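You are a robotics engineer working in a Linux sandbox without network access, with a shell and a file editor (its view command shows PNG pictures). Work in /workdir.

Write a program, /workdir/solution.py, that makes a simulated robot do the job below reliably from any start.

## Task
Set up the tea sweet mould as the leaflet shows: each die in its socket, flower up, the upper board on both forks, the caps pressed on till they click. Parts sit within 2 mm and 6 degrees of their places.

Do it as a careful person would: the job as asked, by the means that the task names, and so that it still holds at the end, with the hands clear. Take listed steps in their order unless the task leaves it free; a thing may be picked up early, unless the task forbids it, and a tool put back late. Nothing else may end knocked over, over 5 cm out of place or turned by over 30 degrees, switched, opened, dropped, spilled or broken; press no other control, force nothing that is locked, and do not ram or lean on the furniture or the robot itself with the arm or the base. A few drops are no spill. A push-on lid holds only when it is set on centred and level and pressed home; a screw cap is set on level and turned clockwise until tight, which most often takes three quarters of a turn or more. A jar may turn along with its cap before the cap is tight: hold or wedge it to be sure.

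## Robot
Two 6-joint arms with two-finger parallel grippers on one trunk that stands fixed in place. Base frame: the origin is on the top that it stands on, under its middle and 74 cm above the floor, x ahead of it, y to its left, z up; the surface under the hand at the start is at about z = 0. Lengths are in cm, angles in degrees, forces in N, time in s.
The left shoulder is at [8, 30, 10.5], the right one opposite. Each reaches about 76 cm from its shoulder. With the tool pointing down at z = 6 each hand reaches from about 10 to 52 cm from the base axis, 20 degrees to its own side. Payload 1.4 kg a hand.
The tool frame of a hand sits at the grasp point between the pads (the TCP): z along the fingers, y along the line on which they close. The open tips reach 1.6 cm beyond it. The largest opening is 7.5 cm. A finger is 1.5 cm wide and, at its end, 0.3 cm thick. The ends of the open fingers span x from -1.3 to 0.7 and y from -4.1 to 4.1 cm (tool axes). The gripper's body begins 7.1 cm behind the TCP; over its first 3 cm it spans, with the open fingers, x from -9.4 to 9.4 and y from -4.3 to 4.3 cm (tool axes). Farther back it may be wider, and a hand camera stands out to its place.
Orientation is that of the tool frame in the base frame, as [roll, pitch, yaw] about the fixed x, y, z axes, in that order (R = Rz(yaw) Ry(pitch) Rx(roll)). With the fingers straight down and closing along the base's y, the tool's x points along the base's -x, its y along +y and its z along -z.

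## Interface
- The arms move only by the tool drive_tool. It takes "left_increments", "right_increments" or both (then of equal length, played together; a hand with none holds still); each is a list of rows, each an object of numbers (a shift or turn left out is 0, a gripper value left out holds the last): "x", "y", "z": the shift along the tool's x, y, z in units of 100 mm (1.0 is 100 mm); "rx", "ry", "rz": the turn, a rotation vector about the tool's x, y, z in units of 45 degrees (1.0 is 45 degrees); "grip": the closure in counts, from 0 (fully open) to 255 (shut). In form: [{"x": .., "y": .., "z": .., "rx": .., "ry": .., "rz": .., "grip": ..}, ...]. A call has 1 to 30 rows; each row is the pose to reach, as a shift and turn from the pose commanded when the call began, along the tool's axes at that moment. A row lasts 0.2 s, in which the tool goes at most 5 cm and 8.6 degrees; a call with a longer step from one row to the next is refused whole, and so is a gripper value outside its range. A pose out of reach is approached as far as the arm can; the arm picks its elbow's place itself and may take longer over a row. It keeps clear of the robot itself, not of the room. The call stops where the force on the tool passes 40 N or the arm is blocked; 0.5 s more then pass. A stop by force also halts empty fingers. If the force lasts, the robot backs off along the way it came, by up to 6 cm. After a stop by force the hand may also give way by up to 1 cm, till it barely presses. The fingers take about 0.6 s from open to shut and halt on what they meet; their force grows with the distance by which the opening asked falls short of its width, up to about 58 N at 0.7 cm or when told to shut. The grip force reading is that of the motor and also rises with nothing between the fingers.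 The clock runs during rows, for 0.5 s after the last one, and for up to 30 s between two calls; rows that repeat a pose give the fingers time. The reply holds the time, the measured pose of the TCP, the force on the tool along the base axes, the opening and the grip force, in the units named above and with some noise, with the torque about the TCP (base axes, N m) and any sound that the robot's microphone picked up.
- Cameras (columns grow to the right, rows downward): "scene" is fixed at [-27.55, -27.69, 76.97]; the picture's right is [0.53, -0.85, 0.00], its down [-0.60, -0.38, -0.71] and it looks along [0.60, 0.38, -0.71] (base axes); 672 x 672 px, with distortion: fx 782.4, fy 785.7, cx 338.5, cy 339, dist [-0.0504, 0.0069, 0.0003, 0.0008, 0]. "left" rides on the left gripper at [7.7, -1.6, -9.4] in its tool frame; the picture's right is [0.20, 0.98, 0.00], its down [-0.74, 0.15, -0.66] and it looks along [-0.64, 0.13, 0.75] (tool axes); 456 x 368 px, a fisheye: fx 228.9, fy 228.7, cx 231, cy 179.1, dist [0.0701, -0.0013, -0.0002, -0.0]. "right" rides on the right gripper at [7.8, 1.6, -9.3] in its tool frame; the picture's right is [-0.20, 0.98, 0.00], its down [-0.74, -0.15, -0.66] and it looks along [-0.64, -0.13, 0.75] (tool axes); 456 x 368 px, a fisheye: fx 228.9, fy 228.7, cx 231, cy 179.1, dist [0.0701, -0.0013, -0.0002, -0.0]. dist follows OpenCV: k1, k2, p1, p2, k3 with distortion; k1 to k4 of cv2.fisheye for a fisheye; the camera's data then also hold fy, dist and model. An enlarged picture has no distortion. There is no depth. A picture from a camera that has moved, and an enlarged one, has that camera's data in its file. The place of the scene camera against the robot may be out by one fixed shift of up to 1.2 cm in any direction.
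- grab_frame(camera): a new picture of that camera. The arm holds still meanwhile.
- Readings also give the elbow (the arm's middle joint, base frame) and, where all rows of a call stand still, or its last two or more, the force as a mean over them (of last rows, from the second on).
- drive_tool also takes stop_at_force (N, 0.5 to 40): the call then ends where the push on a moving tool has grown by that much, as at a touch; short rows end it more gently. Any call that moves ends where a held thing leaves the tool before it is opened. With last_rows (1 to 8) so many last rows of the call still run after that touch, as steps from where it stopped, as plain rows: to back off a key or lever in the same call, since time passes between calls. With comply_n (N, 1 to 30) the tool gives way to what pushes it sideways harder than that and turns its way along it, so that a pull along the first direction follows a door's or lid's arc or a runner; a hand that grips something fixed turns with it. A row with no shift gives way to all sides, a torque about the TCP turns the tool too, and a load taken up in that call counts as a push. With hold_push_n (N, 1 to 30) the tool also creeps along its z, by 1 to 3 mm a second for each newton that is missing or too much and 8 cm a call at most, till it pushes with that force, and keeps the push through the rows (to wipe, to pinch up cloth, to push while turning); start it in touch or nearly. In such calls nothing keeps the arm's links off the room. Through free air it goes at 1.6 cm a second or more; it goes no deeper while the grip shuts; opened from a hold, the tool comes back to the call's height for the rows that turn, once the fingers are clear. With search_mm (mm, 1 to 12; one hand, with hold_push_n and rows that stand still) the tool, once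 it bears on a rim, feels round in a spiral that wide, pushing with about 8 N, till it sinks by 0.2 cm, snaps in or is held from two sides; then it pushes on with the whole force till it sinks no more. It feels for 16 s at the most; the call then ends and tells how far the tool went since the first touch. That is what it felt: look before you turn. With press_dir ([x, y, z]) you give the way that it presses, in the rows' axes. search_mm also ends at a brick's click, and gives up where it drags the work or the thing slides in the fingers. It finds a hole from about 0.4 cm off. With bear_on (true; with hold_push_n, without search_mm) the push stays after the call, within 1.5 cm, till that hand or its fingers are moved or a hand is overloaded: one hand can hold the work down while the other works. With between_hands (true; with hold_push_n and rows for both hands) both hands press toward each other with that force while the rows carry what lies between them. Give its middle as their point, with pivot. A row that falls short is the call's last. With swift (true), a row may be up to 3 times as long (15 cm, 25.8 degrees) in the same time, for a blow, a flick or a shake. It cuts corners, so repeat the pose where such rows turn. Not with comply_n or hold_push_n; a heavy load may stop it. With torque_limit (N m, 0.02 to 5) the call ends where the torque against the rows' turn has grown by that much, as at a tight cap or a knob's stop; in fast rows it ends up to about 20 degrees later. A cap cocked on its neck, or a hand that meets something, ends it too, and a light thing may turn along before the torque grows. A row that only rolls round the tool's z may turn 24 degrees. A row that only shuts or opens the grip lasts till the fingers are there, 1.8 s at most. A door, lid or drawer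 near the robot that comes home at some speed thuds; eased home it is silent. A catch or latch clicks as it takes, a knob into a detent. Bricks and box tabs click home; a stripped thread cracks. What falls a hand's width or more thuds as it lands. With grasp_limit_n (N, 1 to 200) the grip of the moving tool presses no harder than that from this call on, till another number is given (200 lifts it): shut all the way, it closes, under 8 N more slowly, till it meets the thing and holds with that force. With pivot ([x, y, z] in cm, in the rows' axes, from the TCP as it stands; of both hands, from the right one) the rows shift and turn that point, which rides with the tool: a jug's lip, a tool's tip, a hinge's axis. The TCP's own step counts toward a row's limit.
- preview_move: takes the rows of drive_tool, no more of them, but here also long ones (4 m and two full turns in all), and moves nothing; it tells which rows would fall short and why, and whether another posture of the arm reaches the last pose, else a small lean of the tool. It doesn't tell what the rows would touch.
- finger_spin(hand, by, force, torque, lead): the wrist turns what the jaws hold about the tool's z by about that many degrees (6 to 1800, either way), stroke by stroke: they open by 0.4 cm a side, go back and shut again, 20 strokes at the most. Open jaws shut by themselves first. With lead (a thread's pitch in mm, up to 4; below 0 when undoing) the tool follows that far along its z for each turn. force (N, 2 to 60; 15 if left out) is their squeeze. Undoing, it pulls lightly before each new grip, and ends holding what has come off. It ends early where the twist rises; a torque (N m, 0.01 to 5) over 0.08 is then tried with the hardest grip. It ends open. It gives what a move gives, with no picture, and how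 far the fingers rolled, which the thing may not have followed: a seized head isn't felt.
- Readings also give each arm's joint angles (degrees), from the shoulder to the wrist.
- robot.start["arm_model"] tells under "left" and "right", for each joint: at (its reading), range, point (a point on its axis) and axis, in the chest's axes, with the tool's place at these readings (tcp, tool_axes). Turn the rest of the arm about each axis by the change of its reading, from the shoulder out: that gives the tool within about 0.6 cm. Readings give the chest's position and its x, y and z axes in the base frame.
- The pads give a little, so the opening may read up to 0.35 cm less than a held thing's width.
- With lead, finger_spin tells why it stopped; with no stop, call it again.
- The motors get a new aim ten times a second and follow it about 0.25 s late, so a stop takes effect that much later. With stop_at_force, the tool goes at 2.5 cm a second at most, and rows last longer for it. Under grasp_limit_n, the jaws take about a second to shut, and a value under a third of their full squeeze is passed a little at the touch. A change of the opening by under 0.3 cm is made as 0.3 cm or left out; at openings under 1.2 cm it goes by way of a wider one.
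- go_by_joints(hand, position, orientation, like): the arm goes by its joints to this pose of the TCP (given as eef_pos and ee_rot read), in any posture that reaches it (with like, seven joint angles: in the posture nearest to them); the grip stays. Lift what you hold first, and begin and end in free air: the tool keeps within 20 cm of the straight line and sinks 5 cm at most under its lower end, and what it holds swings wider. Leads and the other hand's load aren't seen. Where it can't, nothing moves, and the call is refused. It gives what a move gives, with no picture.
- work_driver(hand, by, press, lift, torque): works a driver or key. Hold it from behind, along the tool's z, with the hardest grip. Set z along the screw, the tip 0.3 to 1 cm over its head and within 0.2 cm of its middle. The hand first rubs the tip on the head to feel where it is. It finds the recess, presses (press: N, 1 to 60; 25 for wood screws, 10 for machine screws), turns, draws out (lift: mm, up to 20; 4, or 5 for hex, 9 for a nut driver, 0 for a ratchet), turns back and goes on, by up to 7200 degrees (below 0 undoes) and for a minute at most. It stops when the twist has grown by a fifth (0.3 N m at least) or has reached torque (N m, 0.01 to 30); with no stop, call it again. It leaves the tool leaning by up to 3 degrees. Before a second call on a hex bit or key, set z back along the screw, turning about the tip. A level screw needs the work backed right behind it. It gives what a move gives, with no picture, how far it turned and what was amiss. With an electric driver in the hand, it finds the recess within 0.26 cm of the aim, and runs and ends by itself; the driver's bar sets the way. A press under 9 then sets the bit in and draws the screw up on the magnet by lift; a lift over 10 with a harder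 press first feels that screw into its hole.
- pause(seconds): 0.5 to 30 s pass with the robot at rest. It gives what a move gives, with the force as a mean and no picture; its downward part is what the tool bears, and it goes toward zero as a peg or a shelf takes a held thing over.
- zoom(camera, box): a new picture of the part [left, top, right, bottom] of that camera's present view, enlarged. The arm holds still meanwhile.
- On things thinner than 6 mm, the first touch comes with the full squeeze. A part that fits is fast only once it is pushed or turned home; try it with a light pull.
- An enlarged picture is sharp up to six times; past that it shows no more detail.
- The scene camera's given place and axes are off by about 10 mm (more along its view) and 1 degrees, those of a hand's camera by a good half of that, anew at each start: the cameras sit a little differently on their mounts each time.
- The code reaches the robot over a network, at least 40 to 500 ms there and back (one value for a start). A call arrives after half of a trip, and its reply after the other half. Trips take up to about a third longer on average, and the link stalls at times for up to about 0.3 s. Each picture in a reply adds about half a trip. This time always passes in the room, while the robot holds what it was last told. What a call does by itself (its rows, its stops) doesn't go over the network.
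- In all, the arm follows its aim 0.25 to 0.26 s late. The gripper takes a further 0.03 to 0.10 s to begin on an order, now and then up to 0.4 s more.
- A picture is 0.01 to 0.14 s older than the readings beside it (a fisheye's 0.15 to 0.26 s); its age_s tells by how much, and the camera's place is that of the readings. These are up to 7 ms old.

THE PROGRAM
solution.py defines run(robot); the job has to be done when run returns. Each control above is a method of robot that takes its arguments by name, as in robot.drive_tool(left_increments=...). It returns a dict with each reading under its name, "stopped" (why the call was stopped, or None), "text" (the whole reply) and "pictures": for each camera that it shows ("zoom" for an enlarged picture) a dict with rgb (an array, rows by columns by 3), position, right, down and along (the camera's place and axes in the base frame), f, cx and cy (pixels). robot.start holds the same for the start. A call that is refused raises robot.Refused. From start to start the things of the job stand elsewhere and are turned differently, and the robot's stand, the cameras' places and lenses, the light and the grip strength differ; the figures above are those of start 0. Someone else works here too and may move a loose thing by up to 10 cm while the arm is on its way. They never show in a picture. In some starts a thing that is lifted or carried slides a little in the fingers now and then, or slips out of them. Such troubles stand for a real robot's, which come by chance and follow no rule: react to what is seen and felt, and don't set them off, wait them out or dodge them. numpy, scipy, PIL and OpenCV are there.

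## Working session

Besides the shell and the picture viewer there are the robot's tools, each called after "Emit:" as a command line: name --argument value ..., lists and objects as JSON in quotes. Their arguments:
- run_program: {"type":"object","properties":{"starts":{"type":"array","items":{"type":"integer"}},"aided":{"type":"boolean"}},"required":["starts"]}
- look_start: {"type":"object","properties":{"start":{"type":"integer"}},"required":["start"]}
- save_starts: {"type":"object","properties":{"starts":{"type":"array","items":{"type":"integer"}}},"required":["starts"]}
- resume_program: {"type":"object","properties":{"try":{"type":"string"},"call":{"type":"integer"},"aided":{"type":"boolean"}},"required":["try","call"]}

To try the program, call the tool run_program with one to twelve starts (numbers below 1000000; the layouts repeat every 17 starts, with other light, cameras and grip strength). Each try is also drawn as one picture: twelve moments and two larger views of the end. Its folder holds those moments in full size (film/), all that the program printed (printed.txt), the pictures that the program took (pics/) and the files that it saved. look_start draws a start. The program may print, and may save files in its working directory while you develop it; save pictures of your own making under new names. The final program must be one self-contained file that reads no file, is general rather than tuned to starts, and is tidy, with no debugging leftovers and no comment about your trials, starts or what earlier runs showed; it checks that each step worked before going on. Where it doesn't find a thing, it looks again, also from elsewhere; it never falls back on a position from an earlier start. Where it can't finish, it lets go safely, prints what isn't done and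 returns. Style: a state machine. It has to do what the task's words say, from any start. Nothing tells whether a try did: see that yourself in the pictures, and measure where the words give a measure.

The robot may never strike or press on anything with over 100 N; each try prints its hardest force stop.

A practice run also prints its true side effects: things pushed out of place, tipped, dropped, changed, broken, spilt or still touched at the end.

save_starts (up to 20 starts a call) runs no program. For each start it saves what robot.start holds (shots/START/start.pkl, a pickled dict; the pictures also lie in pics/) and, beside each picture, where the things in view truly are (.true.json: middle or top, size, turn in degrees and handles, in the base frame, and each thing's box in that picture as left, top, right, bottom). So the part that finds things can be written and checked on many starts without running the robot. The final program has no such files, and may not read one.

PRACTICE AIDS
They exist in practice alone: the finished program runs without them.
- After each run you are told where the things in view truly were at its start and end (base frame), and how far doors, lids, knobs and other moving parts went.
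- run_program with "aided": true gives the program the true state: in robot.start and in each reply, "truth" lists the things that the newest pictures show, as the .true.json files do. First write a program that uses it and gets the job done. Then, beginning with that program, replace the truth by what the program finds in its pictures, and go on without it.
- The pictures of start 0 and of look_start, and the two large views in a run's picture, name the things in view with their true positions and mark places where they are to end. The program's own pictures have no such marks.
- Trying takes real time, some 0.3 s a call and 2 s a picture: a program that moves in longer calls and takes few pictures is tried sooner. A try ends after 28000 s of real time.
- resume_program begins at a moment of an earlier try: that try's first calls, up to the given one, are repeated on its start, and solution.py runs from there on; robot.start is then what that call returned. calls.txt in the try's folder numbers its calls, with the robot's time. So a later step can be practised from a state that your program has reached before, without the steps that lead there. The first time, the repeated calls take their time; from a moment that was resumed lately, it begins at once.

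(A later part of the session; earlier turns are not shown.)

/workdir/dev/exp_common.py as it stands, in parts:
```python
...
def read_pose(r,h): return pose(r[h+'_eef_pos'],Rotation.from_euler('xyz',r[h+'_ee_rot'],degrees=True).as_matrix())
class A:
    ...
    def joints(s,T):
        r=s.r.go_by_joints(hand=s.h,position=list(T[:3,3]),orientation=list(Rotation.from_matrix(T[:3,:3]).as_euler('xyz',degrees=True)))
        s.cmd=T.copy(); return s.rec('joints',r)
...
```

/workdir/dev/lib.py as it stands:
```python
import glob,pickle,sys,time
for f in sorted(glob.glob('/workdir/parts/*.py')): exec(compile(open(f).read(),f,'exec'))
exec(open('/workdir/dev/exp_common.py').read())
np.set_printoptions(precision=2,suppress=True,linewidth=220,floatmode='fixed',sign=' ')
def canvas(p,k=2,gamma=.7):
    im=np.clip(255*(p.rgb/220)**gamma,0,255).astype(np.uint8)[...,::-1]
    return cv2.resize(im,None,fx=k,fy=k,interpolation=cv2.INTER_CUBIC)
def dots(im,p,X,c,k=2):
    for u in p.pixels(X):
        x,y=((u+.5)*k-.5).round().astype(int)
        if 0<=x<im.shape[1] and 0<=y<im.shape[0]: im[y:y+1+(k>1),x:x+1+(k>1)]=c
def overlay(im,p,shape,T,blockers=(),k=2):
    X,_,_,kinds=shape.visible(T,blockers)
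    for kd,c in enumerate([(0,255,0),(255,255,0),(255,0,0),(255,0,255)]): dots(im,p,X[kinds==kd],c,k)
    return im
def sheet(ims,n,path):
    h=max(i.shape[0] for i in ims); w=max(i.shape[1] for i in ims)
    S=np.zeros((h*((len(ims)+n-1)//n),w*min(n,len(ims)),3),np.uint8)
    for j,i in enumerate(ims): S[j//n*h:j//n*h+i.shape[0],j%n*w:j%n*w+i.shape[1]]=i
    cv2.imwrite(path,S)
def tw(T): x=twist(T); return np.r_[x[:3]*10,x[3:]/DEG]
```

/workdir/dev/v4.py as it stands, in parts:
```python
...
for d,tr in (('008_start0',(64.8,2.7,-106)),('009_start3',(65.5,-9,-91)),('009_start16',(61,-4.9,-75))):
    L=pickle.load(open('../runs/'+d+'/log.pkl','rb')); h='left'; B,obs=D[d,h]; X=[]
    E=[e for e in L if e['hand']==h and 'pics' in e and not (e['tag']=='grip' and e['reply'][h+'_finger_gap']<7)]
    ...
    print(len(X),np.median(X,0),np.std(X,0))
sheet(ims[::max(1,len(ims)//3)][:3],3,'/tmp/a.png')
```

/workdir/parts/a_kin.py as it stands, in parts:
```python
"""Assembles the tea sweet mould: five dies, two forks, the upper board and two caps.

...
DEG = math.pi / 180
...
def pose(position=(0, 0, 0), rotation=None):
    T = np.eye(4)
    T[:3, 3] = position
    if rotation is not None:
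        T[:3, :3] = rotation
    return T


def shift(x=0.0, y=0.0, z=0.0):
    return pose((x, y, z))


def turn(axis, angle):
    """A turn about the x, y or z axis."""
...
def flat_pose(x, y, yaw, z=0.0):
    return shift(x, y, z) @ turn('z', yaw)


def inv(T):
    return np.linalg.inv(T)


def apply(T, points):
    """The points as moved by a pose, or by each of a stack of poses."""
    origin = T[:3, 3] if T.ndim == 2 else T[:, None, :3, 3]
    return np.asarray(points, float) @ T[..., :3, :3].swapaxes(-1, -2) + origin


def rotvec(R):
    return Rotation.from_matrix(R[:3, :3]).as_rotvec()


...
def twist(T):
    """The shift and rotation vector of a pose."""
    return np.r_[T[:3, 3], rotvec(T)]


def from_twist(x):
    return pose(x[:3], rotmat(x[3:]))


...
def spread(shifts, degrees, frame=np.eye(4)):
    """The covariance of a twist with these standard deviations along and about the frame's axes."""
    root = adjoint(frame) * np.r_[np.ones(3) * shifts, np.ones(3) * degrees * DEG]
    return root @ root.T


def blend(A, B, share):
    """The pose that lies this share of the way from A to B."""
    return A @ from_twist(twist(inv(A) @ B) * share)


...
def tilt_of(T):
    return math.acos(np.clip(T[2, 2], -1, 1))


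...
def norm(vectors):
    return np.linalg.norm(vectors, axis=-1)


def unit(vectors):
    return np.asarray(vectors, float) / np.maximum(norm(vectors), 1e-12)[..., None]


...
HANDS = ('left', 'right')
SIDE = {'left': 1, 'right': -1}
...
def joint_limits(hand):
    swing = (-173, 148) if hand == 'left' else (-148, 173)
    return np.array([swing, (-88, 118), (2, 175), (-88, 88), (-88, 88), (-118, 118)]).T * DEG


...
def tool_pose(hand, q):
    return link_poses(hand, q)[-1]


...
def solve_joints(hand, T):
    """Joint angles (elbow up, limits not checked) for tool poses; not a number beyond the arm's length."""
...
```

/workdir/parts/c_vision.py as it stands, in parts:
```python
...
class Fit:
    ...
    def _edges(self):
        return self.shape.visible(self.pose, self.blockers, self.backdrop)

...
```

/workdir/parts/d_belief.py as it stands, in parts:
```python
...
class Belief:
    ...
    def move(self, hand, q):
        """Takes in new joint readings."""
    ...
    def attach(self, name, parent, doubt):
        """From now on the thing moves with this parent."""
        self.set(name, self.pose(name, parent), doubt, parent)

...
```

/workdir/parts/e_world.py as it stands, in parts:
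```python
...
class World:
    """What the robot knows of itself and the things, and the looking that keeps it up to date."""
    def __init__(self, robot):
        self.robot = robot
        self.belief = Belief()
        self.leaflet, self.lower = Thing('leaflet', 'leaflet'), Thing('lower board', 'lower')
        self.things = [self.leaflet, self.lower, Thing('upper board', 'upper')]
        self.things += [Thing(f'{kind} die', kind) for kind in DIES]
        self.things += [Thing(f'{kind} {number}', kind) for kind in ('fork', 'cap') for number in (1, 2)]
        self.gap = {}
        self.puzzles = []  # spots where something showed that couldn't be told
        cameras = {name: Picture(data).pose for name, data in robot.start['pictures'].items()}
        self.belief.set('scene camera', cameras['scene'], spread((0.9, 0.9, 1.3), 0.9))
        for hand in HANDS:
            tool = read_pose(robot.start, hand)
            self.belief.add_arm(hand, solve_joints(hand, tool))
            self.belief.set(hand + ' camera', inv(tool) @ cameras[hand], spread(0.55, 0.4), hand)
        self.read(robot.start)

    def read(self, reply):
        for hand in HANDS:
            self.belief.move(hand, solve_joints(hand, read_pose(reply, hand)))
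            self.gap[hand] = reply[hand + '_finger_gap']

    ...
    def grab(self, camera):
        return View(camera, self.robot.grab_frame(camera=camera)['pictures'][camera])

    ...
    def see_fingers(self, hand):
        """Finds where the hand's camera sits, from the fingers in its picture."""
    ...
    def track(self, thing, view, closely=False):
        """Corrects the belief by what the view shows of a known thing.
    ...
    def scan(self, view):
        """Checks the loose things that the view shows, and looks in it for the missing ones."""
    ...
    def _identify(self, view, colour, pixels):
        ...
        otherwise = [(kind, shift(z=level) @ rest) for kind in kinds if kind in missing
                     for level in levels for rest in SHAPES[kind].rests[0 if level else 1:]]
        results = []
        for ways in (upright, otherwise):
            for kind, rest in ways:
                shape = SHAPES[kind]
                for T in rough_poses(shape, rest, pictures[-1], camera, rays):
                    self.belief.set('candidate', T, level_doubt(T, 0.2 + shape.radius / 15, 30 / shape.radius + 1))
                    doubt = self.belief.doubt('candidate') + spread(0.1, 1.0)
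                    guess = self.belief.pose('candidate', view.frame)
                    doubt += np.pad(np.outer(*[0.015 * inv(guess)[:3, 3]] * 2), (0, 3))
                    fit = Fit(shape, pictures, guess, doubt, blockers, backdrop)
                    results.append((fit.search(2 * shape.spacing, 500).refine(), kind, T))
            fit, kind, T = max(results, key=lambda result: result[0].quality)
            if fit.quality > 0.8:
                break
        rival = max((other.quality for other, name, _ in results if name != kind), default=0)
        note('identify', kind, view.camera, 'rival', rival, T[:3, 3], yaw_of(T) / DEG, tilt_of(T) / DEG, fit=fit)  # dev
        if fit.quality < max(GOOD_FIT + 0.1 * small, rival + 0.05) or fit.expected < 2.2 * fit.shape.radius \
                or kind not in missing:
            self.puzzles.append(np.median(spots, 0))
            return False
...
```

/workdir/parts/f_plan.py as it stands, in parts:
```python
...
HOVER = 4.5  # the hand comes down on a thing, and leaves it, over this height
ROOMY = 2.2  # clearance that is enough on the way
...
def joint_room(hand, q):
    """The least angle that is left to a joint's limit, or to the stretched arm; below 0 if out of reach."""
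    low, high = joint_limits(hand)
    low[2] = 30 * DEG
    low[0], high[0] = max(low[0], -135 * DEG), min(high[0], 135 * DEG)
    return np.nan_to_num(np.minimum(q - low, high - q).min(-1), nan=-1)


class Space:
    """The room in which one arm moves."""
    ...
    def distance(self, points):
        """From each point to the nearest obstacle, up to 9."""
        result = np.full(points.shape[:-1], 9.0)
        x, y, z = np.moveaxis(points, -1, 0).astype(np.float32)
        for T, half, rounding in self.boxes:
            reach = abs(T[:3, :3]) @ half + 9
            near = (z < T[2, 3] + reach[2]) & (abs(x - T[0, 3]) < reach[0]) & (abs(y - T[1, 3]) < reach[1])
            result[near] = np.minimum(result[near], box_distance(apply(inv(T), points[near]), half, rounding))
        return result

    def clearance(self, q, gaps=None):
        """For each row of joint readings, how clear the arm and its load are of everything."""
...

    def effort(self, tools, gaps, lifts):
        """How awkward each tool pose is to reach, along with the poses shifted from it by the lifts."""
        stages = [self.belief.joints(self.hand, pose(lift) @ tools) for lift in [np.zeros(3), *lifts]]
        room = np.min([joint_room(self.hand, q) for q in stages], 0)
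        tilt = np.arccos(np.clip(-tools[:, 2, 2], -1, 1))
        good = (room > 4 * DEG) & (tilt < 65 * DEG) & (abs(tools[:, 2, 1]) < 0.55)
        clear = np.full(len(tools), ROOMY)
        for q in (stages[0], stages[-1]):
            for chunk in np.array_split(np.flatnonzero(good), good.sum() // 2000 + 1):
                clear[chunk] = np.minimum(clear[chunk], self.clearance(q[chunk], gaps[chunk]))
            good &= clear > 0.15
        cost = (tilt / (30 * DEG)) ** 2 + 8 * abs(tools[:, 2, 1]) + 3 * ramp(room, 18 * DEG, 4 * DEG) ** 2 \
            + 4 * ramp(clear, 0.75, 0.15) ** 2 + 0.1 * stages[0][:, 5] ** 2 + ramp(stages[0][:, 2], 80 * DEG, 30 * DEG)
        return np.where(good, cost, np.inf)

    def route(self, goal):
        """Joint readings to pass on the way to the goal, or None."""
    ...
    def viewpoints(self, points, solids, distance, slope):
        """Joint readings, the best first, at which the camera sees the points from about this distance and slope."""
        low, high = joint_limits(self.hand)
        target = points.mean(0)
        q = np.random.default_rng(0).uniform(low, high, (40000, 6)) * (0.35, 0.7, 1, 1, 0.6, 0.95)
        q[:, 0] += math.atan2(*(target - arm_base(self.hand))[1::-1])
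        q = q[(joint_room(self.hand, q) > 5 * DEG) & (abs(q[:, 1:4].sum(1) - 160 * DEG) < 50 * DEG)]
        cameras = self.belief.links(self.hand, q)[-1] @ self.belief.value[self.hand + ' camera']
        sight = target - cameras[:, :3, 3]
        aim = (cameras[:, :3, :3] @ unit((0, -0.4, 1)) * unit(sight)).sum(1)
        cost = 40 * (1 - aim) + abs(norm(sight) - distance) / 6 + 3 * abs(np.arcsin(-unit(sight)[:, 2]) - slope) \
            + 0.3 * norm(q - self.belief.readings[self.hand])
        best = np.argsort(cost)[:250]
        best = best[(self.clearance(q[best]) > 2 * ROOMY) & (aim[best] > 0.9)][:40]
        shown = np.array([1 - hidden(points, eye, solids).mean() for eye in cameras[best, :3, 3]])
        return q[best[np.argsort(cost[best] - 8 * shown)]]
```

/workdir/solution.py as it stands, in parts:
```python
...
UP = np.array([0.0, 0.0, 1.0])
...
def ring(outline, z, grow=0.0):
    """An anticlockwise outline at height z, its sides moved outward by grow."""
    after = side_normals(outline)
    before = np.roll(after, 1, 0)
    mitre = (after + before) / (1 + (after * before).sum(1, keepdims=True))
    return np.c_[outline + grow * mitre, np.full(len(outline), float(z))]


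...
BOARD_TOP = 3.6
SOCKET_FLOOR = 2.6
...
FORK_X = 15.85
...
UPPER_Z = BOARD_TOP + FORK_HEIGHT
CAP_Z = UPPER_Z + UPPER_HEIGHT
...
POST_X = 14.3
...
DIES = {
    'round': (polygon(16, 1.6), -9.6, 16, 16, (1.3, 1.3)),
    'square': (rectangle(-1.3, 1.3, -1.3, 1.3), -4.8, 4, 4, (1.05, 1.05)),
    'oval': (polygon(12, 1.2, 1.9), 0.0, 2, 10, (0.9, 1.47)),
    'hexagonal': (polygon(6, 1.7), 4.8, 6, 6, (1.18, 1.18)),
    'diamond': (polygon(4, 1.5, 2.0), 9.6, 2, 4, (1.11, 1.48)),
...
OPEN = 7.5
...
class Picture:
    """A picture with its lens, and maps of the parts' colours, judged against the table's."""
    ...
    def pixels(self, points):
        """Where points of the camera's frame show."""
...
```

```bash
cd /workdir && cat > parts/g_arm.py <<'E'
# ---------------------------------------------------------------- moving

LAG = np.array([0.17, 0.3, 0.32, 0.22, 0.26, 0.25]) * DEG  # by which friction holds a joint behind its command


class Setback(Exception):
    """A step didn't work out."""


class Arm:
    def __init__(self, world, hand):
        self.world, self.belief, self.hand = world, world.belief, hand
        self.command = read_pose(world.robot.start, hand)
        self.side = np.zeros(6)  # the way in which each joint was last driven
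        self.heard = ''

    @property
    def q(self):
        return self.belief.readings[self.hand]

    @property
    def tool(self):
        return self.belief.pose(self.hand)

    def _send(self, commands, gaps=None, **options):
        rows = []
        for i, command in enumerate(commands):
            step = twist(inv(self.command) @ command) / np.repeat((10, 45 * DEG), 3)
            rows.append(dict(zip(('x', 'y', 'z', 'rx', 'ry', 'rz'), map(float, step))))
            if gaps is not None:
                rows[-1]['grip'] = round(255 * float(np.clip(1 - gaps[i] / OPEN, 0, 1)))
        reply = self.world.robot.drive_tool(**{self.hand + '_increments': rows}, **options)
        self.world.read(reply)
        self.heard += reply['text']
        if reply['stopped'] or any('out of reach' in key for key in reply):
            self.command = read_pose(reply, self.hand)
            raise Setback(reply['stopped'] or 'a pose was out of reach')
        self.command = commands[-1]

    def anchor(self):
        """Makes the pose that the robot holds for commanded agree with ours again. Needs free air."""
        angles = Rotation.from_matrix(self.command[:3, :3]).as_euler('xyz', True)
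        try:
            self.world.read(self.world.robot.go_by_joints(
                hand=self.hand, position=self.command[:3, 3].tolist(), orientation=angles.tolist()))
        except self.world.robot.Refused:
            self.command = tool_pose(self.hand, self.q + LAG * self.side)

    def follow(self, path, pace, keep_lead=False):
        """Passes the joint readings of the path, by at most the pace in a row, allowing for friction.

        With keep_lead the command stays as far ahead as load and friction hold the arm back now.
        """
        path = np.vstack([np.linspace(a, b, 12) for a, b in zip(path, path[1:])])
        tools = tool_pose(self.hand, path)
        steps = np.maximum(norm(np.diff(tools[:, :3, 3], axis=0)), 30 * norm(rotvec(inv(tools[:-1]) @ tools[1:])))
        way = np.r_[0, np.cumsum(steps + 1e-9)]
        time = np.linspace(0, 1, math.ceil(1.5 * way[-1] / pace) + 2)
        share = time - np.sin(2 * math.pi * time) / (4 * math.pi)
        path = np.array([np.interp(share * way[-1], way, angles) for angles in path.T]).T
        lead = solve_joints(self.hand, self.command) - path[0] - LAG * self.side
        commands = []
        for before, q, done in zip(path, path[1:], share[1:]):
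            self.side = np.clip(self.side + (q - before) / (0.04 * DEG), -1, 1)
            commands.append(tool_pose(self.hand, q + LAG * self.side + lead * (1 if keep_lead else 1 - done)))
        commands.append(commands[-1])
        for start in range(0, len(commands), 24):
            self._send(commands[start:start + 24])

    def travel(self, goal, pace=3.8):
        """Goes round the obstacles to these joint readings."""
        if not joint_room(self.hand, goal) > 0:
            raise Setback('a pose is out of reach')
        if abs(goal - self.q).max() > 1.5 * DEG:
            path = Space(self.world, self.hand).route(goal)
            if path is None:
                raise Setback('no way is free')
            note('travel', self.hand, len(path), goal / DEG)  # dev
            self.follow(path, pace)

    def glide(self, tool, pace=1.0, keep_lead=True):
        """Takes the tool straight to a true pose."""
        start = self.tool
        path = self.belief.joints(self.hand, np.array([blend(start, tool, share) for share in np.linspace(0, 1, 6)]))
        if np.isnan(path).any():
            raise Setback('a pose is out of reach')
        low, high = joint_limits(self.hand)
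        self.follow(np.clip(path - path[0] + self.q, low + DEG, high - DEG), pace, keep_lead)

    def grip(self, *gaps):
        """Takes the fingers through these openings, one in a row."""
        self._send([self.command] * (len(gaps) + 1), [*gaps, gaps[-1]])


E
sed -i 's/return Rotation.from_matrix(R\[:3, :3\]).as_rotvec()/return Rotation.from_matrix(R[..., :3, :3]).as_rotvec()/' parts/a_kin.py
cat > parts/h_job.py <<'E'
# ---------------------------------------------------------------- the job

class Seat:
    """A part's place on the lower board, the leaflet's step that fills it, and the shifts by which the part comes in."""

    def __init__(self, name, kind, step, place, way):
        self.name, self.kind, self.step, self.place, self.way = name, kind, step, place, np.array(way, float)


SEATS = [Seat(f'{kind} die', kind, 2, shift(die[1], 0, SOCKET_FLOOR), [(0, 0, 4.5), (0, 0, 1.45)])
         for kind, die in DIES.items()]
SEATS.append(Seat('upper board', 'upper', 4, shift(z=UPPER_Z), [(0, 0, 5.2), (0, 0, 3.95), (0, 0, 2.7)]))
for end_name, end_turn in (('diamond', turn('z', 0)), ('round', turn('z', math.pi))):
    SEATS.append(Seat(f'fork by the {end_name} die', 'fork', 3, end_turn @ shift(FORK_X, 0, BOARD_TOP),
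                      [(3.0, 0, 4.0), (3.0, 0, 0.9), (0.03, 0, 0.8)]))
    SEATS.append(Seat(f'cap by the {end_name} die', 'cap', 5, end_turn @ shift(POST_X, 0, CAP_Z),
                      [(0, 0, 3.0), (0, 0, 1.45)]))

PICK_SPARE, RELEASE_SPARE = 1.8, 0.9  # by how much the fingers open wider than a thing
REGRASP_COST = 6.0


class Move:
    """One pick and place: to a seat, or to a pose on the table from where the thing is gripped anew."""

    def __init__(self, cost, thing, hand, grasp, width, target):
        self.cost, self.thing, self.hand, self.grasp, self.width, self.target = cost, thing, hand, grasp, width, target


def table_spots(shape, rests, space):
    """Poses at which a thing may be set down, clear of everything."""
    random = np.random.default_rng(0)
    poses = []
    for _ in range(1500):
        x, y, yaw = random.uniform((14, -46, 0), (44, 46, 2 * math.pi))
        T = flat_pose(x, y * random.choice((0.4, 1)), yaw) @ rests[random.integers(len(rests))]
        if space.distance(apply(T, shape.skin)).min() > 3:
            poses.append(T)
            if len(poses) == 60 * len(rests):
                break
    return poses


def plan_move(world, thing, seats, regrasp):
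    """The easiest first move that takes a thing toward one of the seats."""
    shape, now = thing.shape, world.pose(thing)
    tools, widths, costs = (np.array(column) for column in zip(*shape.grasps))
    grasps = shape.symmetries[:, None] @ tools
    spaces = [Space(world, hand, thing, other_arm=False) for hand in HANDS]

    def efforts(T, spare, lifts=(HOVER * UP,)):
        """By hand, symmetry and grasp."""
        gaps = np.tile(np.minimum(widths + spare, OPEN), len(grasps))
        return np.array([space.effort((T @ grasps).reshape(-1, 4, 4), gaps, lifts).reshape(grasps.shape[:2])
                         for space in spaces])

    goals = [world.pose(world.lower) @ seat.place for seat in seats]
    targets = list(seats)
    onward = np.array([1.5 * efforts(T, RELEASE_SPARE, seat.way[::-1] @ T[:3, :3].T).min(1)
                       for T, seat in zip(goals, seats)]) + costs
    if regrasp:
        spots = table_spots(shape, shape.rests[:2 if tilt_of(now) > 120 * DEG else 1], spaces[0])
        at_spot = np.array([efforts(T, PICK_SPARE).min(1) for T in spots]).reshape(-1, *onward.shape[1:])
        targets += spots
        for _ in range(3):
            rest_of_way = (at_spot + onward.min(0)).min((1, 2), keepdims=True)
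            onward = np.vstack([onward[:len(seats)], at_spot + costs + rest_of_way + REGRASP_COST])
    total = efforts(now, PICK_SPARE) + onward[:, :, None]
    target, hand, symmetry, grasp = np.unravel_index(total.argmin(), total.shape)
    return Move(total.min(), thing, HANDS[hand], grasps[symmetry, grasp], widths[grasp], targets[target])


class Job:
    """The state machine. Each state is a method that does one step, checks it and returns the next state."""

    SEARCH_SPOTS = ((38, 0), (18, 14), (18, -14), (48, 32), (48, -32), (22, 46), (22, -46), (58, 12), (58, -12),
                    (4, 14), (4, -14), (64, 36), (64, -36), (44, 56), (44, -56), (4, 52), (4, -52))

    def __init__(self, robot):
        self.world = World(robot)
        self.belief, self.lower = self.world.belief, self.world.lower
        self.arms = {hand: Arm(self.world, hand) for hand in HANDS}
        self.move = self.goal = None
        self.setbacks = 0

    def run(self):
        state = self.prepare
        while state:
            note('STATE', state.__name__)  # dev
            try:
                state = state()
            except (Setback, self.world.robot.Refused) as trouble:
                note('SETBACK', trouble)  # dev
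                self.setbacks += 1
                state = self.recover if self.setbacks < MAX_SETBACKS else None
        for seat in self.open_seats():
            print(f'Not done: the {seat.name} is not in its place.')

    # states

    def prepare(self):
        for hand, arm in self.arms.items():
            raised = arm.q - np.array([0, 14, 0, 0, 0, 0]) * DEG
            arm.follow([arm.q, raised, np.r_[arm.q[0], self.parked(hand)[1:]], self.parked(hand)], 3.8)
            arm.anchor()
            arm.grip(4.0)
            if not self.world.see_fingers(hand):
                raise Setback(f'the {hand} fingers don\'t show')
            arm.grip(OPEN)
        return self.survey

    def survey(self):
        self.find([self.leaflet, self.lower])
        board = apply(self.world.pose(self.lower), self.lower.shape.skin)
        for hand in HANDS:
            for distance, slope in ((38, 50), (24, 70)):
                self.look_from(hand, board, distance, slope, self.lower)
                self.world.scan(self.world.grab(hand))
        self.find(self.world.things)
        return self.choose

    def choose(self):
        seats = self.open_seats()
        if not seats:
            return self.finish
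        seats = [seat for seat in seats if seat.step == seats[0].step]
        wanted = [thing for thing in self.world.things if not thing.seat and thing.kind in {s.kind for s in seats}]
        self.find([self.lower] + wanted)
        moves = [plan_move(self.world, thing, [s for s in seats if s.kind == thing.kind], False) for thing in wanted]
        self.move = min(moves, key=lambda move: move.cost)
        if self.move.cost > REGRASP_COST + 4:
            thing = self.move.thing
            self.move = plan_move(self.world, thing, [s for s in seats if s.kind == thing.kind], True)
        note('PLAN', self.move.thing.name, self.move.hand, self.move.cost, getattr(self.move.target, 'name', 'table'), np.array([m.cost for m in moves]), tilt_of(self.world.pose(self.move.thing) @ self.move.grasp) / DEG)  # dev
        if np.isinf(self.move.cost):
            raise Setback(f'the {self.move.thing.name} can\'t be reached')
        return self.approach

    def approach(self):
        arm, thing = self.arm, self.move.thing
        self.make_way(arm.hand)
        arm.grip(self.move.width + PICK_SPARE)
        for height in (HOVER, HOVER - 1.5, 0):
            tool = self.world.pose(thing) @ self.move.grasp
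            tool = pose(height * unit(UP - tool[:3, 1] * tool[2, 1])) @ tool
            if height == HOVER:
                arm.travel(self.belief.joints(arm.hand, tool))
            else:
                arm.glide(tool)
            view = self.world.grab(arm.hand)
            if not self.world.track(thing, view, closely=height > 0) and height:
                thing.known = False
                self.world.scan(view)
                return self.choose
        return self.take

    def take(self):
        arm, thing, width = self.arm, self.move.thing, self.move.width
        for _ in range(3):
            tool = self.world.pose(thing) @ self.move.grasp
            note('grasp error', tw(inv(tool) @ arm.tool))  # dev
            if norm(tool[:3, 3] - arm.tool[:3, 3]) < 0.12:
                break
            arm.glide(tool)
        arm.grip(width + 0.6, width, width - 0.6, 0)
        note('gap', self.world.gap[arm.hand], width)  # dev
        if abs(self.world.gap[arm.hand] - width) > 0.6:
            raise Setback(f'the fingers missed the {thing.name}')
        self.belief.attach(thing.name, arm.hand, spread(0.2, 3, pose(thing.shape.middle)))
        arm.glide(shift(z=HOVER) @ arm.tool, keep_lead=False)
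        if not self.world.track(thing, self.world.grab(arm.hand), closely=True):
            raise Setback(f'the {thing.name} doesn\'t show in the fingers')
        note('in hand', tw(self.belief.pose(thing.name, arm.hand) @ self.move.grasp))  # dev
        return self.carry if isinstance(self.move.target, Seat) else self.set_down

    def carry(self):
        arm, thing, seat = self.arm, self.move.thing, self.move.target
        T = self.world.pose(self.lower) @ seat.place
        tools = T @ thing.shape.symmetries @ self.belief.pose(arm.hand, thing.name)
        lifts = seat.way[::-1] @ T[:3, :3].T
        effort = Space(self.world, arm.hand, thing).effort(tools, np.full(len(tools), self.move.width + 0.5), lifts, True)
        if np.isinf(effort.min()):
            raise Setback(f'the {thing.name} sits badly in the fingers')
        self.goal = thing.shape.symmetries[effort.argmin()]
        arm.travel(self.belief.joints(arm.hand, pose(lifts[-1]) @ tools[effort.argmin()]), 2.8)
        return self.insert

    def insert(self):
        arm, seat = self.arm, self.move.target
        self.watch()
        for attempt in range(4):
            for offset in seat.way[1:]:
                self.align(offset)
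            arm.glide(self.tool_for(-0.25 * UP), 0.4)
            self.watch()
            note('INSERTED', seat.name, attempt, tw(self.misplacement()))  # dev
            if self.misplacement()[2, 3] < 0.2:
                return self.release
        raise Setback(f'the {seat.name} doesn\'t go in')

    def release(self):
        arm, thing, seat = self.arm, self.move.thing, self.move.target
        self.let_go(arm, self.lower.name)
        self.watch()
        note('RELEASED', seat.name, tw(self.misplacement()))  # dev
        if norm(self.misplacement()[:3, 3]) > 0.25:
            raise Setback(f'the {seat.name} is not in its place')
        thing.seat = seat
        return self.choose

    def set_down(self):
        arm, thing = self.arm, self.move.thing
        for height in (HOVER, 0.5, -0.15):
            tool = shift(z=height) @ self.move.target @ self.belief.pose(arm.hand, thing.name)
            if height == HOVER:
                arm.travel(self.belief.joints(arm.hand, tool), 2.8)
                self.world.track(thing, self.world.grab(arm.hand), closely=True)
            else:
                arm.glide(tool, 0.7)
        self.let_go(arm, None)
        thing.known = False
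        self.world.scan(self.world.grab(arm.hand))
        return self.choose

    def recover(self):
        for arm in self.arms.values():
            if arm.tool[2, 3] < 16:
                self.let_go(arm, None)
        self.move.thing.known = False
        return self.choose

    def finish(self):
        self.make_way(None)

    # what the states share

    @property
    def arm(self):
        return self.arms[self.move.hand]

    @staticmethod
    def parked(hand):
        return np.array([60 * SIDE[hand], -22, 98, 80, 0, 0]) * DEG

    def open_seats(self):
        return sorted((seat for seat in SEATS if all(thing.seat is not seat for thing in self.world.things)),
                      key=lambda seat: seat.step)

    def make_way(self, hand):
        """Parks the arms other than this one."""
        for other in HANDS:
            if other != hand:
                self.arms[other].travel(self.parked(other))

    def look_from(self, hand, points, distance, slope, thing=None):
        self.make_way(hand)
        space = Space(self.world, hand)
        blockers = self.world.blockers(None, thing, [other for other in HANDS if other != hand])
        for q in space.viewpoints(points, blockers, distance, slope * DEG)[:3]:
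            path = space.route(q)
            if path is not None:
                self.arms[hand].follow(path, 3.8)
                return True
        return False

    def find(self, things):
        """Looks, from more and more places, until these things are known."""
        world = self.world
        spots = list(self.SEARCH_SPOTS)
        if not all(thing.known for thing in things):
            self.make_way(None)
            world.scan(world.grab('scene'))
        while not all(thing.known for thing in things):
            if not spots:
                raise Setback('not everything is to be found')
            spot = np.r_[world.puzzles.pop(0)[:2] if world.puzzles else spots.pop(0), 2]
            hand = HANDS[int(spot[1] < 0)]
            if self.look_from(hand, spot[None], 28, 65):
                puzzles = list(world.puzzles)
                world.scan(world.grab(hand))
                world.puzzles = puzzles
        world.puzzles = []

    def watch(self):
        """Looks at the mould and at the thing in work."""
        view = self.world.grab(self.arm.hand)
        self.world.track(self.lower, view)
        self.world.track(self.move.thing, view, closely=True)

    def misplacement(self):
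        return inv(self.move.target.place) @ self.belief.pose(self.move.thing.name, self.lower.name) @ inv(self.goal)

    def tool_for(self, offset):
        """The tool's pose that holds the thing at this shift from its seat."""
        return self.world.pose(self.lower) @ self.move.target.place @ pose(offset) @ self.goal \
            @ self.belief.pose(self.arm.hand, self.move.thing.name)

    def align(self, offset):
        foot = ring(self.move.thing.shape.outline, 0)

        def error():
            return norm((apply(self.misplacement(), foot) - foot - offset) * (1, 1, 0.3)).max()

        for look in range(4):
            for _ in range(4):
                self.arm.glide(self.tool_for(offset), 0.7)
                note('  nudge', error(), tw(inv(pose(offset)) @ self.misplacement()))  # dev
                if error() < 0.08:
                    break
            self.watch()
            note('align', error(), tw(inv(pose(offset)) @ self.misplacement()))  # dev
            if error() < 0.1 + 0.02 * look:
                break


MAX_SETBACKS = 2


def run(robot):
    Job(robot).run()
E
python - <<'E'
p='/workdir/parts/f_plan.py'
s=open(p).read()
s=s.replace("def effort(self, tools, gaps, lifts):","def effort(self, tools, gaps, lifts, lenient=False):")
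s=s.replace("good = (room > 4 * DEG) & (tilt < 65 * DEG)","good = (room > (0 if lenient else 4 * DEG)) & (tilt < 65 * DEG)")
s=s.replace("good &= clear > 0.15","good &= clear > (-0.15 if lenient else 0.15)")
open(p,'w').write(s)
E
cat > dev/hooks.py <<'E'


# ---- development hooks
import pickle, time, traceback, os
_DEV = dict(n=0, t=0.0, log=[], lines=[], fits=[], job=None, t0=time.time())
def tw(T): x = twist(T); return np.r_[x[:3] * 10, x[3:] / DEG]
def _fmt(a):
    if isinstance(a, np.ndarray): return '[' + ' '.join('%.1f' % v for v in a.ravel()) + ']'
    if isinstance(a, (float, np.floating)): return '%.2f' % a
    return str(a)
def note(*a, fit=None):
    s = '%d %.0fs ' % (_DEV['n'], _DEV['t']) + ' '.join(map(_fmt, a))
    if fit is not None:
        s += ' F%d q%.2f p%.2f e%.0f s%.0f ' % (len(_DEV['fits']), fit.quality, fit.paint, fit.expected, fit.sharpness) + _fmt(tw(from_twist(fit.offset)))
        X, _, _, k = fit._edges()
        _DEV['fits'].append([(p.call, p.pixels(X).astype(np.float32), k.astype(np.int8)) for p in fit.pictures])
    if a[0] == 'STATE':
        w = _DEV['job'].world
        _DEV.setdefault('states', []).append((_DEV['n'], a[1], {t.name: w.pose(t) for t in w.things if t.known}))
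        if a[1] == STOP_AT: raise SystemExit
    _DEV['lines'].append(s)
_init = Picture.__init__
def _pinit(self, data, *a): _init(self, data, *a); self.call = data.get('call')
Picture.__init__ = _pinit
class _Rec:
    def __init__(s, r): s.r = r; s.start = r.start; s.Refused = r.Refused; s.keep('start', {}, r.start)
    def keep(s, name, k, r):
        for c, p in r.get('pictures', {}).items(): p['call'] = '%03d_%s' % (_DEV['n'], c)
        _DEV['t'] = r.get('time', _DEV['t'])
        _DEV['log'].append((name, k, {**r, 'pictures': {c: {a: b for a, b in p.items() if a != 'rgb'} for c, p in r.get('pictures', {}).items()}}))
    def __getattr__(s, name):
        def f(**k):
            try: r = getattr(s.r, name)(**k)
            except s.Refused as e:
                _DEV['n'] += 1; _DEV['log'].append((name, k, str(e))); raise
            _DEV['n'] += 1; s.keep(name, k, r)
            odd = {a: b for a, b in r.items() if not a.startswith(('left_', 'right_', 'chest')) and a not in ('text', 'time', 'pictures', 'truth') and b is not None}
            if odd: note('REPLY', odd)
            return r
        return f
def run(robot):
    try:
        _DEV['job'] = Job(_Rec(robot)); _DEV['job'].run()
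    except SystemExit: pass
    except Exception:
        note('CRASH', traceback.format_exc()); print('CRASH', traceback.format_exc()[-300:])
    note('END', 'cpu', time.process_time(), 'wall', time.time() - _DEV['t0'])
    open('notes.txt', 'w').write('\n'.join(_DEV['lines']) + '\n')
    pickle.dump({k: _DEV.get(k) for k in ('log', 'fits', 'states')}, open('log.pkl', 'wb'))
E
cat > build.sh <<'E'
#!/bin/bash
# ./build.sh [stop-state] -> dev build with logging;  ./build.sh final -> clean build
cd /workdir
if [ "$1" = final ]; then cat parts/*.py | grep -v '# dev$' > solution.py
else (cat parts/*.py dev/hooks.py; echo "STOP_AT = '$1'") > solution.py; fi
python -c "import solution" && (python -m pyflakes solution.py 2>/dev/null; wc -l solution.py)
E
chmod +x build.sh; ./build.sh choose
python - <<'E'
p='/workdir/dev/lib.py'
s=open(p).read()
s=s.replace("exec(open('/workdir/dev/exp_common.py').read())","exec(compile(open('/workdir/dev/hooks.py').read(),'/workdir/dev/hooks.py','exec')); STOP_AT=''")
open(p,'w').write(s)
E
cat > dev/t1.py <<'E'
from lib import *
import json
class Fake:
    Refused=KeyError
    def __init__(s,i): s.start=pickle.load(open('../shots/%d/start.pkl'%i,'rb'))
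    def grab_frame(s,camera): return {'pictures':{camera:s.start['pictures'][camera]}}
    def zoom(s,camera,box): return {'pictures':{'zoom':s.start['pictures'][camera]}}
j=Job(Fake(int(sys.argv[1]))); w=j.world; t=time.time()
w.see_fingers('left'); w.see_fingers('right')
w.scan(w.grab('scene')); print('\n'.join(_DEV['lines'])); print(time.time()-t)
for th in w.things[2:]:
    if th.known:
        t=time.time(); m=plan_move(w,th,[s for s in SEATS if s.kind==th.kind],False); print(th.name,m.hand,m.cost,time.time()-t)
        sp=Space(w,m.hand); t=time.time(); r=sp.route(w.belief.joints(m.hand,shift(z=HOVER)@w.pose(th)@m.grasp)); print('  route',r is not None and len(r),time.time()-t)
t=time.time(); m=plan_move(w,w.things[2],[s for s in SEATS if s.kind=='upper'],True); print(m.cost,time.time()-t)
t=time.time(); print(sp.viewpoints(apply(w.pose(w.lower),w.lower.shape.skin),w.blockers(None,w.lower,[]),30,1)[:2]/DEG,time.time()-t)
print(tool_pose('left',j.parked('left'))[:3,3],sp.clearance(j.parked(sp.hand)[None]))
E
cd dev; python t1.py 3
```

```text
1683 solution.pyTraceback (most recent call last):
  File "/workdir/dev/t1.py", line 10, in <module>
    w.scan(w.grab('scene')); print('\n'.join(_DEV['lines'])); print(time.time()-t)
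                                             ^^^^
NameError: name '_DEV' is not defined
```

```bash
cd /workdir/dev; sed -i 's/_DEV/DEV/g' hooks.py t1.py; python t1.py 3
```

```text
0 0s fingers left F0 q0.89 p0.00 e27 s21 [0.6 -0.3 10.8 -0.4 0.3 -0.5]
0 0s fingers right F1 q0.98 p0.00 e27 s23 [9.2 -2.4 3.0 0.4 -0.1 -0.8]
0 0s identify leaflet scene rival 0 [67.3 -9.2 0.0] -90.00 0.00 F2 q0.98 p0.00 e113 s8 [-9.0 -14.0 8.5 -4.2 -0.0 -1.2]
0 0s identify lower scene rival 0.39 [40.2 -3.3 -0.0] -88.47 0.00 F3 q0.94 p0.00 e148 s6 [-5.6 -1.8 -1.4 0.2 -0.3 1.8]
0 0s identify upper scene rival 0.29 [15.9 -3.6 0.0] -82.11 0.00 F4 q0.99 p0.00 e136 s6 [3.1 -2.0 3.6 -0.4 -0.5 0.3]
0 0s identify fork scene rival 0.74 [34.8 -32.1 -0.0] 43.45 0.00 F5 q0.76 p0.00 e19 s6 [-3.3 -6.2 -13.3 -0.4 0.1 -8.9]
0 0s identify round scene rival 0.76 [58.2 18.8 0.0] 11.25 0.00 F6 q0.81 p0.36 e48 s6 [14.1 5.1 -28.3 1.8 -0.4 -4.8]
0 0s identify square scene rival 0.59 [49.9 16.3 0.0] 0.00 0.00 F7 q0.81 p0.93 e27 s6 [5.7 3.0 -13.7 0.5 0.4 -14.1]
0 0s identify oval scene rival 0.71 [51.7 -1.5 0.0] 27.69 0.00 F8 q0.92 p0.48 e38 s6 [5.5 -2.5 -14.5 0.3 -1.1 -12.5]
0 0s identify round scene rival 0.81 [31.4 10.4 0.0] 0.00 0.00 F9 q0.84 p0.18 e48 s6 [0.8 1.7 -6.6 -0.2 0.2 -13.9]
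0 0s identify diamond scene rival 0.64 [22.0 17.8 4.0] 0.00 180.00 F10 q0.81 p0.00 e18 s6 [-2.0 6.3 21.6 -1.0 1.5 17.6]
0 0s identify hexagonal scene rival 0.69 [49.3 -26.3 1.5] 165.00 90.00 F11 q0.73 p0.21 e11 s6 [8.6 17.5 -3.9 9.7 5.7 0.0]
0 0s identify fork scene rival 0.00 [47.7 -29.6 -0.0] -86.90 0.00 F12 q0.65 p0.00 e8 s6 [-6.0 2.4 -0.7 -0.0 -0.3 11.3]
0 0s identify cap scene rival 0 [30.5 -14.5 -0.0] 0.00 0.00 F13 q0.94 p0.00 e12 s6 [-2.3 2.5 4.4 -0.0 0.1 1.8]
0 0s identify cap scene rival 0 [28.6 -0.9 -0.0] 0.00 0.00 F14 q0.94 p0.00 e12 s6 [-0.6 -0.2 1.8 0.1 -0.0 -1.5]
9.462390422821045
upper board right 1.8511132229520761 0.015588998794555664
  route 2 0.0043561458587646484
round die left 2.8425568580402207 0.022484302520751953
  route 2 0.0031185150146484375
square die left 1.213415177078303 0.012959003448486328
  route 2 0.0029921531677246094
oval die right 4.463401963671518 0.016129493713378906
  route 2 0.003612518310546875
diamond die left inf 0.01406240463256836
  route 2 0.0038890838623046875
fork 1 right 0.7806119519612116 0.014056682586669922
  route 2 0.002841949462890625
cap 1 right 0.6795982373530929 0.03497052192687988
  route 2 0.0036351680755615234
cap 2 right 0.6781106312331056 0.03652024269104004
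  route 3 0.04104781150817871
1.8511132229520761 0.7484650611877441
[] 0.023570537567138672
[ 16.10  47.49  22.99] [ 3.00]
```

```bash
cd /workdir && python - <<'E'
import re
def sub(p,a,b):
    p='/workdir/parts/'+p; s=open(p).read(); assert a in s,a; open(p,'w').write(s.replace(a,b))
sub('f_plan.py','up to 9.','up to 11.'); sub('f_plan.py','[:-1], 9.0)','[:-1], 11.0)'); sub('f_plan.py','half + 9','half + 11'); sub('f_plan.py','> 2 * ROOMY','> ROOMY + 1.5')
sub('e_world.py','''                    doubt = self.belief.doubt('candidate') + spread(0.1, 1.0)
                    guess = self.belief.pose('candidate', view.frame)
                    doubt += np.pad(np.outer(*[0.015 * inv(guess)[:3, 3]] * 2), (0, 3))
''','''                    guess = self.belief.pose('candidate', view.frame)
                    height_doubt = T[2, :3] @ self.belief.doubt('candidate', view.frame)[:3, :3] @ T[2, :3]
                    sight = np.r_[inv(guess)[:3, 3] / camera[2, 3], 0, 0, 0]
                    doubt = self.belief.doubt('candidate') + spread(0.1, 1.0) + height_doubt * np.outer(sight, sight)
''')
E
cat > dev/ed.py <<'E'
def sub(p,a,b):
    import glob
    p=glob.glob('/workdir/parts/'+p+'*')[0]; s=open(p).read(); assert s.count(a)>=1,('missing',a); open(p,'w').write(s.replace(a,b))
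def between(p,a,b,new):
    import glob
    p=glob.glob('/workdir/parts/'+p+'*')[0]; s=open(p).read(); i=s.index(a); j=s.index(b,i+1) if b else len(s); open(p,'w').write(s[:i]+new+s[j:])
E
cat > dev/fv.py <<'E'
"""fv.py RUN F1 F2 ... : overlay logged fits (F12 = first picture, F12r = last picture) or plain pictures (by call number); -> /tmp/a.png"""
import sys,glob,pickle,cv2,numpy as np
d=sorted(glob.glob('/workdir/runs/*'+sys.argv[1]))[-1]; L=pickle.load(open(d+'/log.pkl','rb')); ims=[]; S=456
for a in sys.argv[2:]:
    if a[0]=='s': S=int(a[1:]); continue
    if a[0]=='F': call,u,k=L['fits'][int(a[1:].rstrip('r'))][-1 if a[-1]=='r' else 0]; f=d+'/pics/'+call+'.png'
    else: f=glob.glob(d+'/pics/%03d_*.png'%int(a))[0]; u=k=[]
    im=cv2.imread(f); z=S/im.shape[1]; im=cv2.resize((255*(im/255)**.65).astype(np.uint8),None,fx=z,fy=z,interpolation=cv2.INTER_CUBIC)
    for p,kk in zip(u,k):
        x,y=((p+.5)*z-.5).round().astype(int)
        if 0<=x<im.shape[1] and 0<=y<im.shape[0]: im[y:y+2,x:x+1+(S>500)]=[(0,255,0),(255,255,0),(255,0,0),(255,0,255)][kk]
    cv2.putText(im,a,(4,16),0,.55,(255,0,0),2); ims.append(cv2.copyMakeBorder(im,0,S-im.shape[0],0,0,0))
n=max(1,1400//S); ims+=[ims[0]*0]*(-len(ims)%n if len(ims)>n else 0)
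cv2.imwrite('/tmp/a.png',np.vstack([np.hstack(ims[i:i+n]) for i in range(0,len(ims),n)]))
E
./build.sh
```

```text
1684 solution.py
```

Emit:
run_program --starts '[3]'

```text
start 3: the program ran to its end; ended at 22 s after 12 calls; force stops 0; side effects: none; picture: runs/010_start3/film.png
truly, at the start (base frame, cm): lower die board middle [39.3, -3.4, 4.3], turned -87.0 degrees; round sweet die middle [30.8, 9.6, 2.0], turned 167.0 degrees; square sweet die middle [49.4, 15.3, 2.0], turned 165.0 degrees; oval sweet die middle [51.0, -2.5, 2.0], turned 13.0 degrees; hexagonal sweet die middle [57.7, 17.7, 2.0], turned -178.0 degrees; diamond sweet die middle [21.4, 17.1, 2.0], turned 162.0 degrees; upper cup board middle [15.4, -4.8, 1.2], turned -82.0 degrees; spacer fork middle [47.1, -29.7, 0.8], turned -77.0 degrees; spacer fork middle [34.1, -33.5, 0.8], turned 35.0 degrees; red post cap middle [27.9, -1.8, 1.1], turned -73.0 degrees; red post cap middle [29.6, -15.1, 1.1], turned 54.0 degrees; sweet mould leaflet middle [65.5, -9.0, 13.3], turned -91.0 degrees
truly, at the end (base frame, cm): lower die board middle [39.3, -3.4, 4.3], turned -87.0 degrees; round sweet die middle [30.8, 9.6, 2.0], turned 167.0 degrees; square sweet die middle [49.4, 15.3, 2.0], turned 165.0 degrees; oval sweet die middle [51.0, -2.5, 2.0], turned 13.0 degrees; hexagonal sweet die middle [57.7, 17.7, 2.0], turned -178.0 degrees; diamond sweet die middle [21.4, 17.1, 2.0], turned 162.0 degrees; upper cup board middle [15.4, -4.8, 1.2], turned -82.0 degrees; spacer fork middle [47.1, -29.7, 0.8], turned -77.0 degrees; spacer fork middle [34.1, -33.5, 0.8], turned 35.0 degrees; red post cap middle [27.9, -1.8, 1.1], turned -73.0 degrees; red post cap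 middle [29.6, -15.1, 1.1], turned 54.0 degrees
CRASH ; DEV['job'].run()
                                   ~~~~~~~~~~~~~~^^
  File "solution.py", line 1405, in run
    state = state()
  File "solution.py", line 1427, in survey
    self.find([self.leaflet, self.lower])
               ^^^^^^^^^^^^
AttributeError: 'Job' object has no attribute 'leaflet'
```

```bash
cd /workdir && d=$(ls -d runs/*start3 | tail -1); wc -l $d/notes.txt; head -100 $d/notes.txt | cut -c1-130; tail -5 $d/notes.txt
```

```text
26 runs/010_start3/notes.txt
0 0s STATE prepare
1 6s REPLY {"left joints allow a turn about the tool's z of": [130.0, -130.0]}
3 8s REPLY {"left joints allow a turn about the tool's z of": [130.0, -130.0]}
4 8s REPLY {'taken': ''}
5 8s REPLY {'1.73 times; it has an f, cx and cy of its own': ''}
5 8s fingers left F0 q0.92 p0.00 e27 s34 [1.2 -0.1 9.8 -0.3 0.1 -0.3]
6 11s REPLY {"left joints allow a turn about the tool's z of": [130.0, -130.0]}
7 16s REPLY {"right joints allow a turn about the tool's z of": [130.0, -130.0]}
9 19s REPLY {"right joints allow a turn about the tool's z of": [130.0, -130.0]}
10 19s REPLY {'taken': ''}
11 19s REPLY {'1.76 times; it has an f, cx and cy of its own': ''}
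11 19s fingers right F1 q0.96 p0.00 e27 s38 [9.3 -1.8 2.5 1.0 -0.3 0.1]
12 22s REPLY {"right joints allow a turn about the tool's z of": [130.0, -130.0]}
12 22s STATE survey
12 22s CRASH Traceback (most recent call last):
  File "solution.py", line 1677, in run
    DEV['job'] = Job(_Rec(robot)); DEV['job'].run()
                                   ~~~~~~~~~~~~~~^^
  File "solution.py", line 1405, in run
    state = state()
  File "solution.py", line 1427, in survey
    self.find([self.leaflet, self.lower])
               ^^^^^^^^^^^^
AttributeError: 'Job' object has no attribute 'leaflet'

12 22s END cpu 0.52 wall 15.25
    self.find([self.leaflet, self.lower])
               ^^^^^^^^^^^^
AttributeError: 'Job' object has no attribute 'leaflet'

12 22s END cpu 0.52 wall 15.25
```

```bash
cd /workdir/dev && python - <<'E'
from ed import *
sub('h','self.find([self.leaflet, self.lower])','self.find([self.world.leaflet, self.lower])')
s=open('hooks.py').read()
s=s.replace("if not a.startswith(('left_', 'right_', 'chest'))","if not a.startswith(('left_', 'right_', 'chest', 'taken')) and 'joints allow' not in a and 'times; it' not in a")
s=s[:s.index("    except Exception:\n        note('CRASH'")]+'''    except Exception:
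        note('CRASH', traceback.format_exc()); raise
    finally:
        note('END', 'cpu', time.process_time(), 'wall', time.time() - DEV['t0'])
        open('notes.txt', 'w').write('\\n'.join(DEV['lines']) + '\\n')
        pickle.dump({k: DEV.get(k) for k in ('log', 'fits', 'states')}, open('log.pkl', 'wb'))
'''
open('hooks.py','w').write(s)
E
cd ..; ./build.sh; cat > n <<'E'
#!/bin/bash
# notes of the newest run of a start
cat $(ls -d /workdir/runs/*start$1 | tail -1)/notes.txt
E
chmod +x n
```

```text
1685 solution.py
```

Emit:
run_program --starts '[3]'

```text
start 3: the program crashed; ended at 109 s after 60 calls; force stops 0; side effects: dm round is still touched; picture: runs/011_start3/film.png
truly, at the start (base frame, cm): lower die board middle [39.3, -3.4, 4.3], turned -87.0 degrees; round sweet die middle [30.8, 9.6, 2.0], turned 167.0 degrees; square sweet die middle [49.4, 15.3, 2.0], turned 165.0 degrees; oval sweet die middle [51.0, -2.5, 2.0], turned 13.0 degrees; hexagonal sweet die middle [57.7, 17.7, 2.0], turned -178.0 degrees; diamond sweet die middle [21.4, 17.1, 2.0], turned 162.0 degrees; upper cup board middle [15.4, -4.8, 1.2], turned -82.0 degrees; spacer fork middle [47.1, -29.7, 0.8], turned -77.0 degrees; spacer fork middle [34.1, -33.5, 0.8], turned 35.0 degrees; red post cap middle [27.9, -1.8, 1.1], turned -73.0 degrees; red post cap middle [29.6, -15.1, 1.1], turned 54.0 degrees; sweet mould leaflet middle [65.5, -9.0, 13.3], turned -91.0 degrees
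truly, at the end (base frame, cm): lower die board middle [39.3, -3.4, 4.3], turned -87.0 degrees; round sweet die middle [38.8, 6.1, 4.6], turned 160.0 degrees; square sweet die middle [49.4, 15.3, 2.0], turned 165.0 degrees; oval sweet die middle [51.0, -2.5, 2.0], turned 13.0 degrees; hexagonal sweet die middle [57.7, 17.7, 2.0], turned -178.0 degrees; diamond sweet die middle [21.4, 17.1, 2.0], turned 162.0 degrees; upper cup board middle [15.4, -4.8, 1.2], turned -82.0 degrees; spacer fork middle [47.1, -29.7, 0.8], turned -77.0 degrees; spacer fork middle [34.1, -33.5, 0.8], turned 35.0 degrees; red post cap middle [27.9, -1.8, 1.1], turned -73.0 degrees; red post cap middle [29.6, -15.1, 1.1], turned 54.0 degrees; sweet mould leaflet middle [65.5, -9.0, 13.3], turned -91.0 degrees
Traceback (most recent call last):
  File "solution.py", line 1677, in run
    DEV['job'] = Job(_Rec(robot)); DEV['job'].run()
                                   ~~~~~~~~~~~~~~^^
  File "solution.py", line 1405, in run
    state = state()
  File "solution.py", line 1517, in release
    self.let_go(arm, self.lower.name)
    ^^^^^^^^^^^
AttributeError: 'Job' object has no attribute 'let_go'
```

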